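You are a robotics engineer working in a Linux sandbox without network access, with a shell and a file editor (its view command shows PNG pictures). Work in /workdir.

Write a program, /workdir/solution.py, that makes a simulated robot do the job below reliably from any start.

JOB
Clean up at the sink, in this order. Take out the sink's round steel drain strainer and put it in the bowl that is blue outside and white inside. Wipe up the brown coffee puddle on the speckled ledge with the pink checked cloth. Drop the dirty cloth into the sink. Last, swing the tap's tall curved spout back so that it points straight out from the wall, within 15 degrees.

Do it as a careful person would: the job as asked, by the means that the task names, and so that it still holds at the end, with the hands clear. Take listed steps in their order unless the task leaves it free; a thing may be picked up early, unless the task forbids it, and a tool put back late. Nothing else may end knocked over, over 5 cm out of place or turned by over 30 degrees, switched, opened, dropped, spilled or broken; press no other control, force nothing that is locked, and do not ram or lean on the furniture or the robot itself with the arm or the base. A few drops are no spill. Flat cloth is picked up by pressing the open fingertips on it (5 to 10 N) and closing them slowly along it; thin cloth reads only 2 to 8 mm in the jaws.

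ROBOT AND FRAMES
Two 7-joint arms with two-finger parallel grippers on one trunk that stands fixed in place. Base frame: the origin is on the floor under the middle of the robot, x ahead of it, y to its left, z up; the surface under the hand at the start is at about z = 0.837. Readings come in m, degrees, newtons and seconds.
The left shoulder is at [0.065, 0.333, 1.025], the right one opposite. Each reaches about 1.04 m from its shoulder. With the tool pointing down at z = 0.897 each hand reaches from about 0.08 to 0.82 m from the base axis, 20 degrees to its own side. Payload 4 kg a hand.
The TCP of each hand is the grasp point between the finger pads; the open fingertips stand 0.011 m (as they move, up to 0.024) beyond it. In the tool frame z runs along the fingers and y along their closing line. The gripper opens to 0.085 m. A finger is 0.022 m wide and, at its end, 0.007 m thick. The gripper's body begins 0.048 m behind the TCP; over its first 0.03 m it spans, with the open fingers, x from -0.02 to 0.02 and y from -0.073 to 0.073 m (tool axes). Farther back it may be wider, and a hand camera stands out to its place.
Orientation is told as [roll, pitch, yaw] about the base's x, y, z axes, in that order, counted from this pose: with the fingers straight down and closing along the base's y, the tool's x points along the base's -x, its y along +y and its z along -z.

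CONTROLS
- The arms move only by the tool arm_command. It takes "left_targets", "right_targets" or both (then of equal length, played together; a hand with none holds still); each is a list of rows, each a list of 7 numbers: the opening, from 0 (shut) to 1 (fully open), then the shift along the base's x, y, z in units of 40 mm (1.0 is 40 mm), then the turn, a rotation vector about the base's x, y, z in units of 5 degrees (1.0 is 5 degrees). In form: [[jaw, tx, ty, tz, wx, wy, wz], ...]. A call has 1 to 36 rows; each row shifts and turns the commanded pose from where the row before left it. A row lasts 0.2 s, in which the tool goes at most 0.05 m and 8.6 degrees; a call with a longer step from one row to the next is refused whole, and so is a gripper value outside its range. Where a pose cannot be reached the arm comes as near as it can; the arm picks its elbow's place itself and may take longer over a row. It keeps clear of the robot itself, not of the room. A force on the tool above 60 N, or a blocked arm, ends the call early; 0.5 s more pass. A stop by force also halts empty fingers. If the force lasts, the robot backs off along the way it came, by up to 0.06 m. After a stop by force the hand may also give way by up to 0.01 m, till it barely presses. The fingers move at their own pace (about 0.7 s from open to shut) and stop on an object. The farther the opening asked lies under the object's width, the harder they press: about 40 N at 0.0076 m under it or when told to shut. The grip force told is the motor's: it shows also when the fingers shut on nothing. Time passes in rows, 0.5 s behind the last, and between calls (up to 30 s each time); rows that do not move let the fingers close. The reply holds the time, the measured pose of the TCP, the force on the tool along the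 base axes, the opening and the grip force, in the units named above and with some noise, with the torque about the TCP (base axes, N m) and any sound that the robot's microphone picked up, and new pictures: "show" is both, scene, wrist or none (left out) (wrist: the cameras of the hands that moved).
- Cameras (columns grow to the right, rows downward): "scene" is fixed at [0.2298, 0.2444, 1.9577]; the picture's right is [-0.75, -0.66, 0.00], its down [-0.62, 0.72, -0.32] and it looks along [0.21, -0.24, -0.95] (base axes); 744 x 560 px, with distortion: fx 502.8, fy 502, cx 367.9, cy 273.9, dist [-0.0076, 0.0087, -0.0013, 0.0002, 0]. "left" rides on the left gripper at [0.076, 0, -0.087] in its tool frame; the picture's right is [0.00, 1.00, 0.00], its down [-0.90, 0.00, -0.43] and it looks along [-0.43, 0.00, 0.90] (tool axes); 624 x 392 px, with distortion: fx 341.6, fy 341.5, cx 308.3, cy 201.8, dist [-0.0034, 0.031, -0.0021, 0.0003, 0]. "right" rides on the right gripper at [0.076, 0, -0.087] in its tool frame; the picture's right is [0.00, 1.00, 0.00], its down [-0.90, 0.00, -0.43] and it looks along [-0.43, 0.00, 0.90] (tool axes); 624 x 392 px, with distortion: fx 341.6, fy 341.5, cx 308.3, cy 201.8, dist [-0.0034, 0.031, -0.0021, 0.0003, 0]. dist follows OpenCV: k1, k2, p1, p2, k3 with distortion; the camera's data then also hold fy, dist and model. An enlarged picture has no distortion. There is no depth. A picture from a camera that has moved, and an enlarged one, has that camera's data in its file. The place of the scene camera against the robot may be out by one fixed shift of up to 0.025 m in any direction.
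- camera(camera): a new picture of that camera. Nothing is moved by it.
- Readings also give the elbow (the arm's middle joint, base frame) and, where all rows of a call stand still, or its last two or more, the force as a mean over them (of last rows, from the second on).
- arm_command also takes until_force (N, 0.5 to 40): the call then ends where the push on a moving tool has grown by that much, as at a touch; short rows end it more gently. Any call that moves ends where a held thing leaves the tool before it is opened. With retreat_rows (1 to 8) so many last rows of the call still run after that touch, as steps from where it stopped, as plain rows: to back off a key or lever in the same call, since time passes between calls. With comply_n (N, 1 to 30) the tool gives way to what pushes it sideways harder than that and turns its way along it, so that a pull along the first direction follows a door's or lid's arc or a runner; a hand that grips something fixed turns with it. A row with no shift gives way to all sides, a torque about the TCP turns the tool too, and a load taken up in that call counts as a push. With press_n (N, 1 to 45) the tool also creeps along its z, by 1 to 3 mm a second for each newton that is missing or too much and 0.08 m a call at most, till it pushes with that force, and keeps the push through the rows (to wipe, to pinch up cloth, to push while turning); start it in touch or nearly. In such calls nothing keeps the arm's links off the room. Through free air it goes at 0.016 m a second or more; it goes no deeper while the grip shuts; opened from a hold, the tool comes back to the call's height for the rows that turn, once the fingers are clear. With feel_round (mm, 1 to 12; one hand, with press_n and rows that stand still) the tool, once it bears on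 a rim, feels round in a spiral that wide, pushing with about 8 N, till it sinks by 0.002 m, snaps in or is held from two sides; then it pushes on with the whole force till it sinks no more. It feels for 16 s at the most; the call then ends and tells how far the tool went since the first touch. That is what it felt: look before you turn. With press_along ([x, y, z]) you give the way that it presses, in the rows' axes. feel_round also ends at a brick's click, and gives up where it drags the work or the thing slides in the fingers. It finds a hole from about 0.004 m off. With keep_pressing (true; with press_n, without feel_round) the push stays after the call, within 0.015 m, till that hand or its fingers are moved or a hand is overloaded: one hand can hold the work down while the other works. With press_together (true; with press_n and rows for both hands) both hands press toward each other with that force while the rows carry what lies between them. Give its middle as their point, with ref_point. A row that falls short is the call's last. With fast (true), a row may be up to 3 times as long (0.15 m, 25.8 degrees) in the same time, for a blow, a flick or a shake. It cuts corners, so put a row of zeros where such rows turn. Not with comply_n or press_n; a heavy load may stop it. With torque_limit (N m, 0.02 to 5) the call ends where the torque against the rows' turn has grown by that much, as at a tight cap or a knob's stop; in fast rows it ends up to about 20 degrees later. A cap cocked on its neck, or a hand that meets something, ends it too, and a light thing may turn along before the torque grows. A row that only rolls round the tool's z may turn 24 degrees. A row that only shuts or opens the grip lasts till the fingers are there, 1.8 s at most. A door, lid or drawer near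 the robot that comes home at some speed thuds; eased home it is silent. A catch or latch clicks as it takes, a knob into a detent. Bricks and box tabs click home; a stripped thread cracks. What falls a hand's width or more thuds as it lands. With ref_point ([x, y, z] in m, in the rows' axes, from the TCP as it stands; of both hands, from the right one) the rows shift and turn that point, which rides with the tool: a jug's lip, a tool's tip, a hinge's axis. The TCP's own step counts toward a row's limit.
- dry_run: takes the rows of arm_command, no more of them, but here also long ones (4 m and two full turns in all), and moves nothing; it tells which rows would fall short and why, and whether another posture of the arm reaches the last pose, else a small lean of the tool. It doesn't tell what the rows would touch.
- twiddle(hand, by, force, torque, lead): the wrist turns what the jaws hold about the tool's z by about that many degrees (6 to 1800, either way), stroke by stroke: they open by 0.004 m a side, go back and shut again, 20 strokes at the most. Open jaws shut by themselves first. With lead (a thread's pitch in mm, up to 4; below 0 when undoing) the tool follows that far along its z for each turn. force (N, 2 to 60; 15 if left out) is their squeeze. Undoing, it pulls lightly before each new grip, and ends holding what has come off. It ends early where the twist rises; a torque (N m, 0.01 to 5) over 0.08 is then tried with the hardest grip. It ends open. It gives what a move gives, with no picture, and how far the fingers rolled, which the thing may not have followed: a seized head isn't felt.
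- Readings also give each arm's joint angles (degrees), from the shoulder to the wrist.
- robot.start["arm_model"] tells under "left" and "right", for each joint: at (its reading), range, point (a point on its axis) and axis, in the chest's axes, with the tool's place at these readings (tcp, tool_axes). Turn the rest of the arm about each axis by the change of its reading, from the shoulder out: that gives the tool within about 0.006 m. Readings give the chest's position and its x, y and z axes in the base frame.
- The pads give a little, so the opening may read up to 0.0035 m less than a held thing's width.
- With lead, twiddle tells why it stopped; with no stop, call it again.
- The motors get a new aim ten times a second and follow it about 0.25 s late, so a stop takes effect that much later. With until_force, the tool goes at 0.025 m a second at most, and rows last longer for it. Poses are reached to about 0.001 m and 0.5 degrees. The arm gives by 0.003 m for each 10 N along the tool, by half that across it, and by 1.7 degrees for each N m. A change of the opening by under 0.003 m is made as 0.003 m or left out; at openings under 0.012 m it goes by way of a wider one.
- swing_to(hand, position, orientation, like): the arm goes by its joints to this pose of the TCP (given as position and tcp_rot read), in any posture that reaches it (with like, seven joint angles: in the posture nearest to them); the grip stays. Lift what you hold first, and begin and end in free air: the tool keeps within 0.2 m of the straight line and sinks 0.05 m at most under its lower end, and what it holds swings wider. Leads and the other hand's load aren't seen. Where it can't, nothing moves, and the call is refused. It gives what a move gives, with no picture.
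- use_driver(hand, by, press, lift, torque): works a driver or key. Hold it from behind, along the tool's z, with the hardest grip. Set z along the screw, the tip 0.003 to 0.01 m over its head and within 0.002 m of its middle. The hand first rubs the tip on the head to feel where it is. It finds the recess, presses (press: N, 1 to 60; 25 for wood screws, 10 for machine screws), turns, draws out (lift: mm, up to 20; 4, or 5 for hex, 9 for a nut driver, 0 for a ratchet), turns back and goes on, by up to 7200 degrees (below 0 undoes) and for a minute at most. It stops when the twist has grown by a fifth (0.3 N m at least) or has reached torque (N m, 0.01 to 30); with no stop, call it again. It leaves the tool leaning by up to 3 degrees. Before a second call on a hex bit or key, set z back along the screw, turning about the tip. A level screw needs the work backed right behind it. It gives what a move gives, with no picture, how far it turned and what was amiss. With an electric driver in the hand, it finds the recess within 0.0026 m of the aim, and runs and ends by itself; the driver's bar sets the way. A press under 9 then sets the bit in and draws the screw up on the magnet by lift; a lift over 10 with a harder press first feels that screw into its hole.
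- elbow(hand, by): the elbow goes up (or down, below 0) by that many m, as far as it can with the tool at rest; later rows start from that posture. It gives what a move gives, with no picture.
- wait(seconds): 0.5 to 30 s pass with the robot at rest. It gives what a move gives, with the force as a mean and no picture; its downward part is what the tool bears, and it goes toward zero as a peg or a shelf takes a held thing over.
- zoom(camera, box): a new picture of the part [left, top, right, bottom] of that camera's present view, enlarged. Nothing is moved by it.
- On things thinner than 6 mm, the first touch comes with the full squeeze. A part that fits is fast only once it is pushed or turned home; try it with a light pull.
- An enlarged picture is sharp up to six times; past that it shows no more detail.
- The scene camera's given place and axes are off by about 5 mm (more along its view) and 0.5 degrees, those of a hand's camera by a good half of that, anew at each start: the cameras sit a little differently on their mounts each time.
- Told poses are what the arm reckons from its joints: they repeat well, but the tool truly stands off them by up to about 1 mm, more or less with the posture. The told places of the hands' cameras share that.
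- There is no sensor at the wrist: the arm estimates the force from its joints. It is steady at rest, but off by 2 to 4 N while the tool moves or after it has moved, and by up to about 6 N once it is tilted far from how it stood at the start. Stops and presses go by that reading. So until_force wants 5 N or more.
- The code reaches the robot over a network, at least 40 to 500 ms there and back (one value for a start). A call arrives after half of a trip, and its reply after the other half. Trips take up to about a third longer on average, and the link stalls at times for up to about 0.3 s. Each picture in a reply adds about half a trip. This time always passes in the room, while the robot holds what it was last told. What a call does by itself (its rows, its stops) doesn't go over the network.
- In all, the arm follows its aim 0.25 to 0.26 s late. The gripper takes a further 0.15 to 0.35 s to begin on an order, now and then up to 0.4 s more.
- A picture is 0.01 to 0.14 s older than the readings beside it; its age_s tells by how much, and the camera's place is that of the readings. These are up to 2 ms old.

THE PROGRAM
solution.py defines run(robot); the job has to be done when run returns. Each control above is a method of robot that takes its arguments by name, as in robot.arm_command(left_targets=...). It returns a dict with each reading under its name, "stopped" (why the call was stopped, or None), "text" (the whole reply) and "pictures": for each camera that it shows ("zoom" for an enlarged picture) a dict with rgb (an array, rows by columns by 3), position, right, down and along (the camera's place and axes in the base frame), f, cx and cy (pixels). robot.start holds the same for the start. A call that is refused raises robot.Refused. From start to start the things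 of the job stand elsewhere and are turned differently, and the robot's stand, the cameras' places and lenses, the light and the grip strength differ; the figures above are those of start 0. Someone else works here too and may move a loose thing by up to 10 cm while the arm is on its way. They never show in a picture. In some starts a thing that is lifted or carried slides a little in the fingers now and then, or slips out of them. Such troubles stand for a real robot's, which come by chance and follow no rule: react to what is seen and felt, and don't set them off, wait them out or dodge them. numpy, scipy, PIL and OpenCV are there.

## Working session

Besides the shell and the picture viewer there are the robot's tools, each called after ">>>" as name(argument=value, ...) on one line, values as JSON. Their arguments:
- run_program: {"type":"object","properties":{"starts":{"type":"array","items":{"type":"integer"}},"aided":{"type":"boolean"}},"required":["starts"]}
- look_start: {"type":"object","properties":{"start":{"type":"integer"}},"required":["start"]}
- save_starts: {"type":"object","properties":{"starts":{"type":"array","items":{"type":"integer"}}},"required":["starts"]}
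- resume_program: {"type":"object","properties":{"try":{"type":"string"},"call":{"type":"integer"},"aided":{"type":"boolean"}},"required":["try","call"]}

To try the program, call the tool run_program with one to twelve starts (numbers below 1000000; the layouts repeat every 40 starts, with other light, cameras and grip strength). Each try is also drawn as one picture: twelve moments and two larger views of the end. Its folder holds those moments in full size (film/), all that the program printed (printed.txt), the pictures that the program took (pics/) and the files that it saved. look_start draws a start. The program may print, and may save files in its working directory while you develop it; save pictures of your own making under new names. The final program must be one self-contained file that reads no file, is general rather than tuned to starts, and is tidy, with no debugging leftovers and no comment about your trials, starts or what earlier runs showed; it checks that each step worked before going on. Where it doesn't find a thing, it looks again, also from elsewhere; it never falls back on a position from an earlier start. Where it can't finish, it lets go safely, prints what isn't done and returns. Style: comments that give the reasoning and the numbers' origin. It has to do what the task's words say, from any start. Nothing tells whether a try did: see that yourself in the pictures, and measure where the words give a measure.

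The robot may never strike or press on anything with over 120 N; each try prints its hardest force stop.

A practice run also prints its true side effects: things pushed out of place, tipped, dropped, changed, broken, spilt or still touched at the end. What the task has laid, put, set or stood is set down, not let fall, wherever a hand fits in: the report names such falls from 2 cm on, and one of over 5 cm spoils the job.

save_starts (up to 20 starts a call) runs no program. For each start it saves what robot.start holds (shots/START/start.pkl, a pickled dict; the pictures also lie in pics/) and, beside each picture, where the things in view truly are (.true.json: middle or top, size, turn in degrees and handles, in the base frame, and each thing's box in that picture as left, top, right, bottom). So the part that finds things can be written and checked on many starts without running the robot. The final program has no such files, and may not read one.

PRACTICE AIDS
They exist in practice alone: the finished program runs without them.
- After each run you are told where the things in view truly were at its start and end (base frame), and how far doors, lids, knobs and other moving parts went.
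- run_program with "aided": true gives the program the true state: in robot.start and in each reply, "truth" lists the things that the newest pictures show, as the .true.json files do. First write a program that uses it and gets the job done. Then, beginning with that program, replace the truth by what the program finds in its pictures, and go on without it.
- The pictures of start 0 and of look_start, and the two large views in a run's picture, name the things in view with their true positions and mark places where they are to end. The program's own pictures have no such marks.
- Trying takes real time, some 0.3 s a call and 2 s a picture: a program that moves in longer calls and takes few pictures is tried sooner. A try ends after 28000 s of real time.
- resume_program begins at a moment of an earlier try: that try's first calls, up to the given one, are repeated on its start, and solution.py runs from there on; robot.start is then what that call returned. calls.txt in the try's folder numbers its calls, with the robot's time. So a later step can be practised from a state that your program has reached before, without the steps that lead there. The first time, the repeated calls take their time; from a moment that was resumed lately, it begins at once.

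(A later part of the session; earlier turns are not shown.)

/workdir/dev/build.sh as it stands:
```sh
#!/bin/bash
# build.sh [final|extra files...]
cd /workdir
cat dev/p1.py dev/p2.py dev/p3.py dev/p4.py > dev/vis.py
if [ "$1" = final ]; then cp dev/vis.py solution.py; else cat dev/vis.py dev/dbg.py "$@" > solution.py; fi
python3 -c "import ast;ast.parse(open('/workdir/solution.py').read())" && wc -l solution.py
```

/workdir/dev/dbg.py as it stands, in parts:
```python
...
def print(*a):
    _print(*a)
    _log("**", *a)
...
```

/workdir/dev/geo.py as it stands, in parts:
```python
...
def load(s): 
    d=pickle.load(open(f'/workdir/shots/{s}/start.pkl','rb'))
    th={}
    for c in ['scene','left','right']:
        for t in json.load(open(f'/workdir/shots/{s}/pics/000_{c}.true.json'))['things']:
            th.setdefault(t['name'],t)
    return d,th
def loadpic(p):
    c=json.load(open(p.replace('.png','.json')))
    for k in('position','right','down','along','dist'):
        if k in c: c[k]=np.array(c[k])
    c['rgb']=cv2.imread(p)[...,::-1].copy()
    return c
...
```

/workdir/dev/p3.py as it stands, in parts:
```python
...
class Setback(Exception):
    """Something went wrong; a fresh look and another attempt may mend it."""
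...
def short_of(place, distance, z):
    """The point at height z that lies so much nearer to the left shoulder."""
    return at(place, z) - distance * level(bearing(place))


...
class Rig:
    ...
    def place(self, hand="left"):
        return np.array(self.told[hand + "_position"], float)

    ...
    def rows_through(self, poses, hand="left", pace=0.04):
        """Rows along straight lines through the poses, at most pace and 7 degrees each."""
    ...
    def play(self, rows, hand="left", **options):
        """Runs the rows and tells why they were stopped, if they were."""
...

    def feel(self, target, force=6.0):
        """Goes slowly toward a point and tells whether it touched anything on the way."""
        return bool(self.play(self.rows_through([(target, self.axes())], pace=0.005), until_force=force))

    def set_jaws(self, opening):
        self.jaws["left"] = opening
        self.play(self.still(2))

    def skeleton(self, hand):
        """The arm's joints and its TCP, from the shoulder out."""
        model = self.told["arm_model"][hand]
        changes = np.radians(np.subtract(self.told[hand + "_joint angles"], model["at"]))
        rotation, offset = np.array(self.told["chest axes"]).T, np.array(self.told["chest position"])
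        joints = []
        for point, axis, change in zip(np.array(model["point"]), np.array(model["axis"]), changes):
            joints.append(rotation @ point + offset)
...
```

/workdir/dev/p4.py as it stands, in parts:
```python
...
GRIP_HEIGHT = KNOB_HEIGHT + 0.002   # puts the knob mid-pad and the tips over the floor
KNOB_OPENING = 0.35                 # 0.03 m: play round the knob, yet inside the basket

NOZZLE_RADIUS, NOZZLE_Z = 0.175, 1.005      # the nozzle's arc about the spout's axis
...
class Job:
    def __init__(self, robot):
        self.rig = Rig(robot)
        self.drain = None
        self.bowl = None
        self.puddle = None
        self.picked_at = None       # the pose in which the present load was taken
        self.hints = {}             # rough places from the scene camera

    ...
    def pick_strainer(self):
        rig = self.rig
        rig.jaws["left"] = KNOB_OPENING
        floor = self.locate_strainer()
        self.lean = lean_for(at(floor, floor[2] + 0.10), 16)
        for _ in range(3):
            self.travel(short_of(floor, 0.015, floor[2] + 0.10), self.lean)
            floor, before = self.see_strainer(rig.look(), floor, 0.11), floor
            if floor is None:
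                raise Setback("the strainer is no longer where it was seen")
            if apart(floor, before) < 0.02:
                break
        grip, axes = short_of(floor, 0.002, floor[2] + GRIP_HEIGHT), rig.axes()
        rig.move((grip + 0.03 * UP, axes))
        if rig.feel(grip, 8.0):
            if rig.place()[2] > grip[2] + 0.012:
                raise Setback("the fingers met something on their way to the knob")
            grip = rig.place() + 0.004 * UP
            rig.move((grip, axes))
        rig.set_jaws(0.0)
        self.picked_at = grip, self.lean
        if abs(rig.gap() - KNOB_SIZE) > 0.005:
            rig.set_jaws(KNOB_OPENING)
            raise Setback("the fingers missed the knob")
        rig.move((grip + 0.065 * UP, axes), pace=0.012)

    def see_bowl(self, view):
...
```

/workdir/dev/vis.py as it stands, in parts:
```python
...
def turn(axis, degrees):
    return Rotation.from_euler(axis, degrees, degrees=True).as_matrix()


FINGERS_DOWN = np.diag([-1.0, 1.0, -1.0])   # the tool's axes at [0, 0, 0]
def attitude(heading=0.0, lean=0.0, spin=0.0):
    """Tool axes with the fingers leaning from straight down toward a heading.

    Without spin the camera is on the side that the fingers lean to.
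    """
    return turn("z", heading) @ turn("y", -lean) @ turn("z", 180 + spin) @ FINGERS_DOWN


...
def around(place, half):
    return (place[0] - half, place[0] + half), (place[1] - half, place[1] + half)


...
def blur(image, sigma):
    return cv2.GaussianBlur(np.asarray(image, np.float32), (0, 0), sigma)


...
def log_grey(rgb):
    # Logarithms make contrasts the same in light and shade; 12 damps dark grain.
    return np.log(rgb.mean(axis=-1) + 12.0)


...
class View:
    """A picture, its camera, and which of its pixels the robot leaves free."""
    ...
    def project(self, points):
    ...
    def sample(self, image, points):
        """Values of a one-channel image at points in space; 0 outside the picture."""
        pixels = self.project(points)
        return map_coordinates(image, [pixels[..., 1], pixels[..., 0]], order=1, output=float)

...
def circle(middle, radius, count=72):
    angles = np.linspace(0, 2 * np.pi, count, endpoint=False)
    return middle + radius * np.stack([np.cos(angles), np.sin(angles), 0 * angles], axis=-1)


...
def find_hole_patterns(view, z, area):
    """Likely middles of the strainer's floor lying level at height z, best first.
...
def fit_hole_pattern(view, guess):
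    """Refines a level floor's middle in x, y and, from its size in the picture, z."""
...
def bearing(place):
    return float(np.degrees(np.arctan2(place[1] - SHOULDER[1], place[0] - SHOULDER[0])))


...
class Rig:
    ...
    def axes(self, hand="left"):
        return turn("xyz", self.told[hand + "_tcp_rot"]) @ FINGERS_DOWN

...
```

View /workdir/dev/a.jpg

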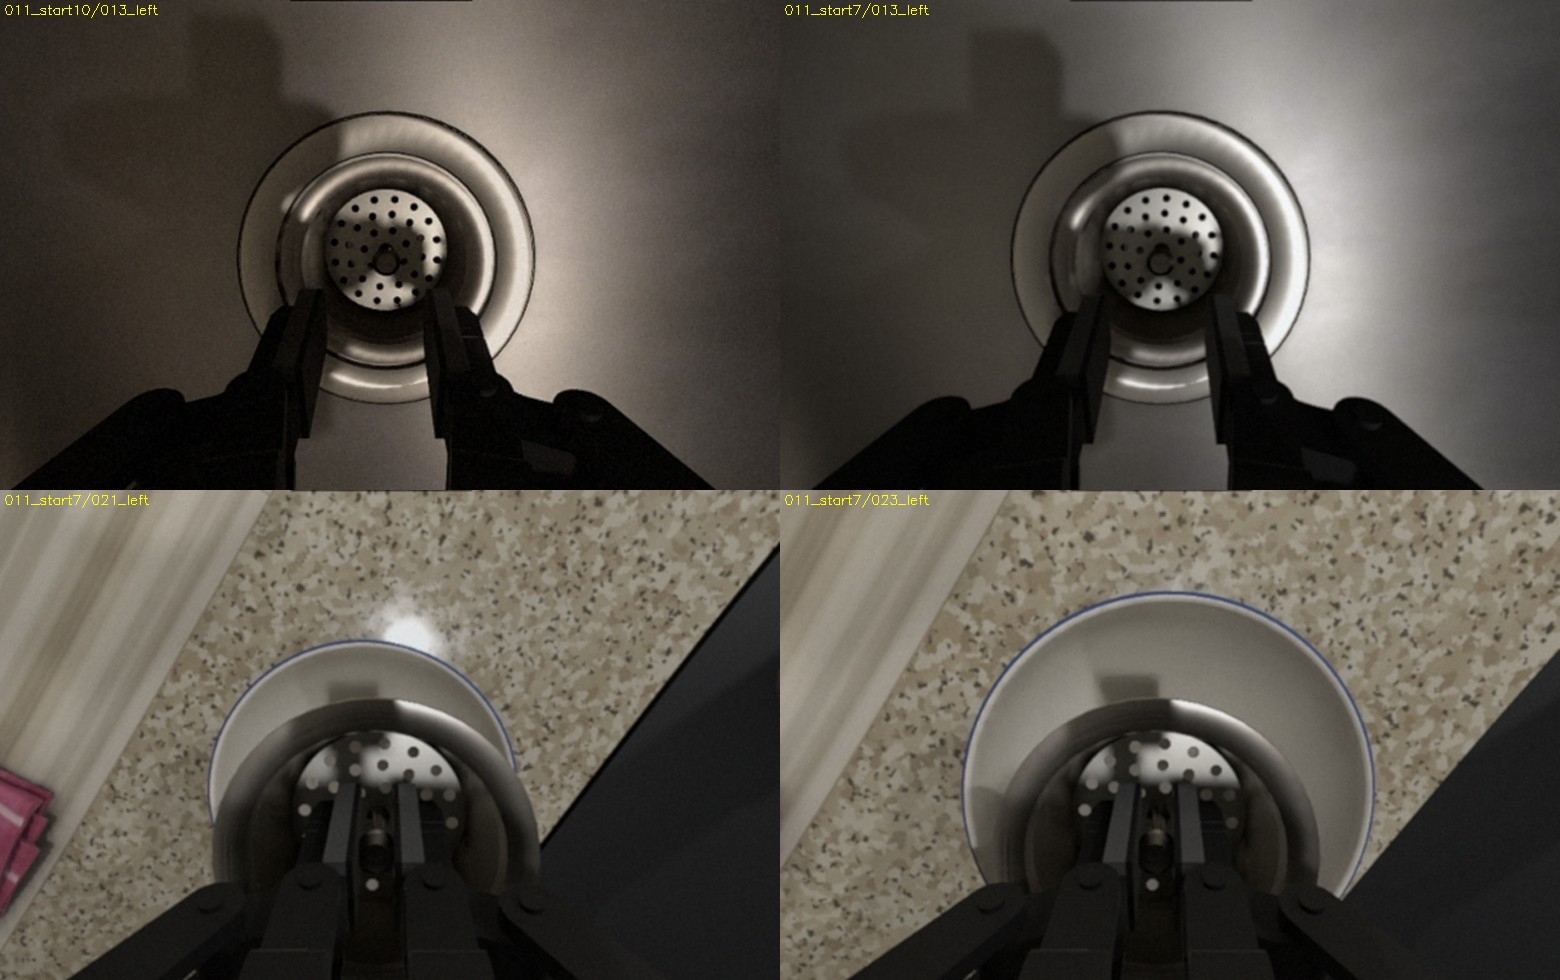

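```bash
cd /workdir; cat > dev/t13.py <<'E'
import sys,glob,re; sys.path.insert(0,'dev')
from geo import load,loadpic
from vis import *
np.set_printoptions(precision=4,suppress=True,linewidth=200)
def camera_shift(view, place, axes, half=0.0426, tip=0.011, w=0.011):
    corners = np.array([[-w, half, -0.02], [-w, half, tip], [w, half, tip], [w, half+0.007, tip]])
    outward = 0.0006 * np.array([[0, -1, 0], [0, -1, 1], [0, 0, 1]])
    line = np.linspace(corners[:-1], corners[1:], 14)[1:-1]
    sides = np.array([1, 1, 1]), np.array([1, -1, 1])
    inside, outside = (place + np.vstack([((line + k * outward) * s).reshape(-1, 3) for s in sides]) @ axes.T for k in (-1, 1))
    grey = blur(log_grey(view.rgb), 0.7)
    shift=np.zeros(3)
    for step in (0.001, 0.0002):
        shifts = shift + step * np.mgrid[-9:10, -9:10, -9:10].reshape(3, -1).T
        moved = (shifts @ axes.T)[:, None]
        scores = np.clip(view.sample(grey, outside - moved) - view.sample(grey, inside - moved), 0, 0.7).mean(axis=1)
        shift = shifts[np.argmax(scores)]
    return shift, scores.max(), view.project(inside - shift@axes.T), view.project(outside - shift@axes.T)
if __name__=='__main__':
    S=[];ims=[]
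    for s in range(40):
        d,th=load(s); v=View(d['pictures']['left']); ax=turn('xyz',d['left_tcp_rot'])@FINGERS_DOWN
        sh,sc,a,b=camera_shift(v,np.array(d['left_position']),ax); S.append(sh); print(s,sh*1000,round(sc,2),d['left_finger_gap'],((v.origin-d['left_position'])@ax*1000).round(1))
        if s<6:
            im=cv2.resize(v.rgb[230:392,:,::-1].astype(np.uint8),None,fx=1.4,fy=1.4,interpolation=cv2.INTER_CUBIC)
            for p in (a+b)/2: cv2.circle(im,(int((p[0]+.5)*1.4),int((p[1]-230+.5)*1.4)),1,(0,255,0),-1)
            ims.append(im)
    print(np.mean(S,0)*1000,np.median(S,0)*1000,np.std(S,0)*1000)
    cv2.imwrite('dev/a.jpg',np.vstack([np.hstack(ims[i:i+2]) for i in (0,2,4)]))
E
python3 dev/t13.py
```

```text
0 [ 2.6 -1.  -1. ] 0.54 0.0853 [ 76.1   0.5 -85.6]
1 [ 9.  -3.8 -3.8] 0.52 0.0853 [ 76.7  -0.7 -85.4]
2 [-2.  2.  5.] 0.55 0.0853 [ 76.8   0.  -85.8]
3 [ 1.2 -1.  -6.4] 0.28 0.0852 [ 77.2  -0.5 -85.4]
4 [-3.4 -2.8  6.4] 0.57 0.0851 [ 75.9   0.4 -85.6]
5 [ 8.  -3.6 -1.6] 0.38 0.0853 [ 76.4   0.9 -85.6]
6 [-1.   1.4  5.4] 0.47 0.0851 [ 76.9   0.2 -85.6]
7 [0.2 3.  1.4] 0.51 0.0852 [ 75.8  -0.4 -85.8]
8 [0.8 0.  4.2] 0.54 0.0852 [ 76.1   1.1 -85.5]
9 [ 3.   0.  -4.2] 0.47 0.0852 [ 75.7  -0.3 -85.8]
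10 [-2.8  3.8  1.8] 0.44 0.0853 [ 76.8  -0.5 -85.7]
11 [2.6 4.2 1.6] 0.49 0.0851 [ 77.1  -0.9 -85.5]
12 [1.6 0.8 0.6] 0.51 0.0851 [ 75.6  -0.5 -85.1]
13 [ 7.8  2.2 -1. ] 0.41 0.0852 [ 76.8   0.3 -85.7]
14 [2.  0.8 3. ] 0.38 0.0853 [ 75.7   0.5 -85.7]
15 [  8.8  -8.2 -10.4] 0.44 0.0852 [ 76.4   0.8 -85.4]
16 [ 2.6 -0.8 -0.6] 0.48 0.0852 [ 75.9   0.  -85.5]
17 [ 0.8  0.4 -1.6] 0.61 0.0852 [ 76.6  -0.5 -85.7]
18 [ 1.4  0.4 -2.2] 0.49 0.0853 [ 75.6  -0.2 -85.9]
19 [ 8.  -1.6 -1.4] 0.47 0.0853 [ 75.3  -0.  -85.3]
20 [ 0.  -3.8 -4.2] 0.34 0.0852 [ 77.    0.1 -85.7]
21 [ 1.6  1.2 -0.4] 0.53 0.0851 [ 76.5  -0.7 -85.6]
22 [0.2 0.2 4.2] 0.49 0.0851 [ 75.9  -0.  -86. ]
23 [1.  0.2 3.6] 0.53 0.0853 [ 76.7   0.7 -85.3]
24 [1.4 2.6 0.6] 0.52 0.0852 [ 76.6   0.1 -86. ]
25 [ 4.6  0.  -5.4] 0.44 0.0853 [ 76.4   0.8 -85.5]
26 [-0.8  0.8  5. ] 0.49 0.0853 [ 75.4  -0.3 -85.5]
27 [0.2 3.4 2.8] 0.49 0.0851 [ 75.4  -0.2 -85.4]
28 [4.4 0.6 1.8] 0.5 0.0851 [ 75.6   0.1 -85.9]
29 [-2.2 -0.8  5.4] 0.46 0.0853 [ 76.9  -0.7 -85.6]
30 [-0.8  2.4  3.2] 0.55 0.0851 [ 75.9   0.5 -85.7]
31 [ 0.6 -1.   4. ] 0.48 0.0853 [ 76.9   0.9 -85.1]
32 [ 2.6  1.8 -0.8] 0.47 0.0852 [ 75.6  -0.5 -85.7]
33 [ 7.2 -6.4 -7.8] 0.43 0.0851 [ 76.   -0.6 -85.9]
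34 [-2.4  0.6 10.4] 0.46 0.0852 [ 76.    0.6 -85.7]
35 [4.2 1.6 0.8] 0.52 0.0852 [ 75.9   0.5 -85.2]
36 [1.6 1.  2.2] 0.51 0.0852 [ 76.8  -0.5 -85.7]
37 [3.6 1.8 1.2] 0.56 0.0853 [ 75.7   0.3 -85.7]
38 [ 3.2 -2.6  3.2] 0.49 0.0853 [ 75.8   0.6 -85.3]
39 [1.4 1.  2.6] 0.52 0.0851 [ 75.7   0.2 -85.8]
[2.07 0.02 0.69] [1.5 0.5 1.3] [3.1748 2.5639 4.0905]
```

View /workdir/dev/a.jpg

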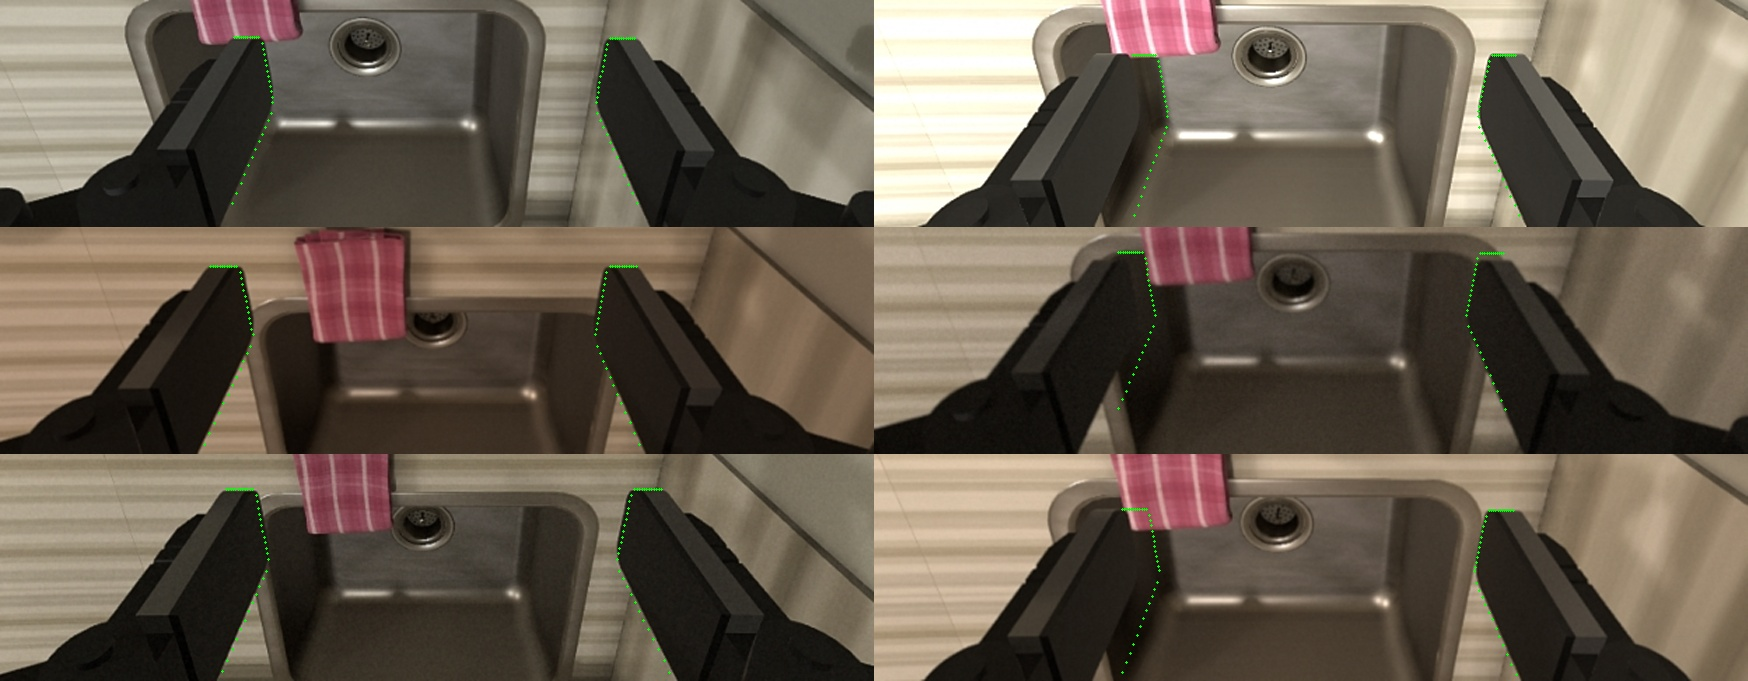

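```bash
cd /workdir; cat > dev/t14.py <<'E'
import sys,glob,re; sys.path.insert(0,'dev')
from geo import load,loadpic
from vis import *
from t13 import camera_shift
ims=[];E=[]
for r in sorted(glob.glob('runs/01[01]_start*')):
    s=int(r.split('start')[1]); d,th=load(s); fs=sorted(glob.glob(r+'/pics/*_left.png'))
    v=View(loadpic(fs[0])); v.rgb=np.maximum(v.rgb,View(loadpic(fs[1])).rgb); ax=turn('xyz',d['left_tcp_rot'])@FINGERS_DOWN
    sh,sc,a,b=camera_shift(v,np.array(d['left_position']),ax)
    h=View(loadpic(fs[4])); S=np.array(th['sink strainer']['centre']); S[2]=.603
    f=fit_hole_pattern(h,find_hole_patterns(h,.603,around(S,.05))[0][1])[1]
    R=attitude(bearing(S),16); e=(f-S); e2=e+R@sh; E.append(np.r_[e,e2])
    print(s,sh*1000,round(sc,2),'err',(e*1000).round(1),'after',(e2*1000).round(1))
    if len(ims)<6:
        im=cv2.resize(v.rgb[230:392,:,::-1].astype(np.uint8),None,fx=1.4,fy=1.4,interpolation=cv2.INTER_CUBIC)
        for p in (a+b)/2: cv2.circle(im,(int((p[0]+.5)*1.4),int((p[1]-230+.5)*1.4)),1,(0,255,0),-1)
        ims.append(im)
print(np.mean(E,0)*1000,np.std(E,0)*1000)
cv2.imwrite('dev/a.jpg',np.vstack([np.hstack(ims[i:i+2]) for i in (0,2,4)]))
E
python3 dev/t14.py
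```

```text
0 [ 2.6 -1.  -1. ] 0.54 err [ 1.  -0.5 -0.2] after [3.4 0.2 1.5]
1 [ 9.  -3.8 -3.8] 0.52 err [-1.8 -1.3  7.6] after [ 6.   2.2 13.8]
5 [ 0.4 -1.   4. ] 0.39 err [-2.4  1.4  5.8] after [-0.7  2.1  2.1]
8 [0.8 0.  4. ] 0.51 err [-1.   2.   4.5] after [0.9 1.8 0.9]
10 [-2.6  3.8  1.4] 0.43 err [3.4 3.8 3.1] after [0.9 0.2 1. ]
11 [1.4 3.6 2.8] 0.51 err [-2.2  1.5  4.2] after [-0.2 -2.1  1.9]
13 [3.6 0.  4.6] 0.46 err [-3.5  1.8  3.8] after [1.2 1.6 0.3]
14 [4.6 0.2 2.2] 0.4 err [-0.1  1.4  4.5] after [4.8 0.3 3.6]
15 [  9.2  -8.4 -10.6] 0.49 err [ 2.3 -1.6  3.9] after [ 9.1  6.1 16.7]
16 [ 2.6 -0.8 -0.8] 0.51 err [ 1.3 -0.7  1.3] after [ 3.6 -0.1  2.8]
2 [-2.  2.  5.] 0.54 err [1.2 2.4 6.6] after [0.5 0.4 1.2]
3 [-2.6  1.4  2.4] 0.37 err [ 2.3 -0.1  2.9] after [ 0.3 -1.2 -0.2]
4 [-3.4 -2.8  6.4] 0.57 err [ 3.7 -2.7  9.8] after [2.7 0.3 2.7]
6 [-1.   1.4  5.4] 0.48 err [-0.   0.8  6.1] after [ 0.3 -0.7  0.6]
7 [0.2 3.  1.4] 0.52 err [2.5 0.3 3.1] after [ 2.5 -2.8  1.8]
9 [ 3.   0.  -4.2] 0.51 err [ 1.4 -1.1 -3.7] after [ 3.1 -1.3  1.2]
[0.5018 0.4511 3.9588 2.3952 0.4428 3.2497] [2.1009 1.6723 3.0463 2.5153 2.0192 4.6458]
```

```bash
cd /workdir; python3 - <<'E'
p=open('dev/p3.py').read()
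a=p.index("    def feel(self"); b=p.index("    def set_jaws(self")
p=p[:a]+'''    def feel(self, target, force=6.0):
        """Goes slowly toward a point and tells whether something stopped it.

        The force reading drifts by some 4 N on the move, so a touch counts only
        when it comes a second time at the same place.
        """
        for _ in range(5):
            before = self.place()
            if not self.play(self.rows_through([(target, self.axes())], pace=0.005), until_force=force):
                return False
            if np.linalg.norm(self.place() - before) < 0.003:
                break
        return True

'''+p[b:]
open('dev/p3.py','w').write(p)
p=open('dev/p4.py').read()
p=p.replace('''KNOB_OPENING = 0.35                 # 0.03 m: play round the knob, yet inside the basket
''','''KNOB_OPENING = 0.28                 # 0.024 m leaves 0.006 to the knob and to the basket's wall
# The hand camera may be off by that much, so after a miss the aim goes aside.
NUDGES = (0.0, 0.004, -0.004)
''')
p=p.replace('''        grip, axes = short_of(floor, 0.002, floor[2] + GRIP_HEIGHT), rig.axes()
''','''        # The leaning fingertips stand 0.006 beyond the TCP; they belong mid-basket.
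        axes = rig.axes()
        grip = short_of(floor, 0.004, floor[2] + GRIP_HEIGHT) + NUDGES[self.misses % len(NUDGES)] * axes[:, 1]
        self.misses += 1
''')
p=p.replace('''            raise Setback("the fingers missed the knob")
''','''            raise Setback("the fingers missed the knob")
        self.misses -= 1
''')
p=p.replace('''        self.hints = {} ''','''        self.misses = 0             # failed grasps of the knob
        self.hints = {} ''')
open('dev/p4.py','w').write(p)
E
dev/build.sh
```

```text
1042 solution.py
```

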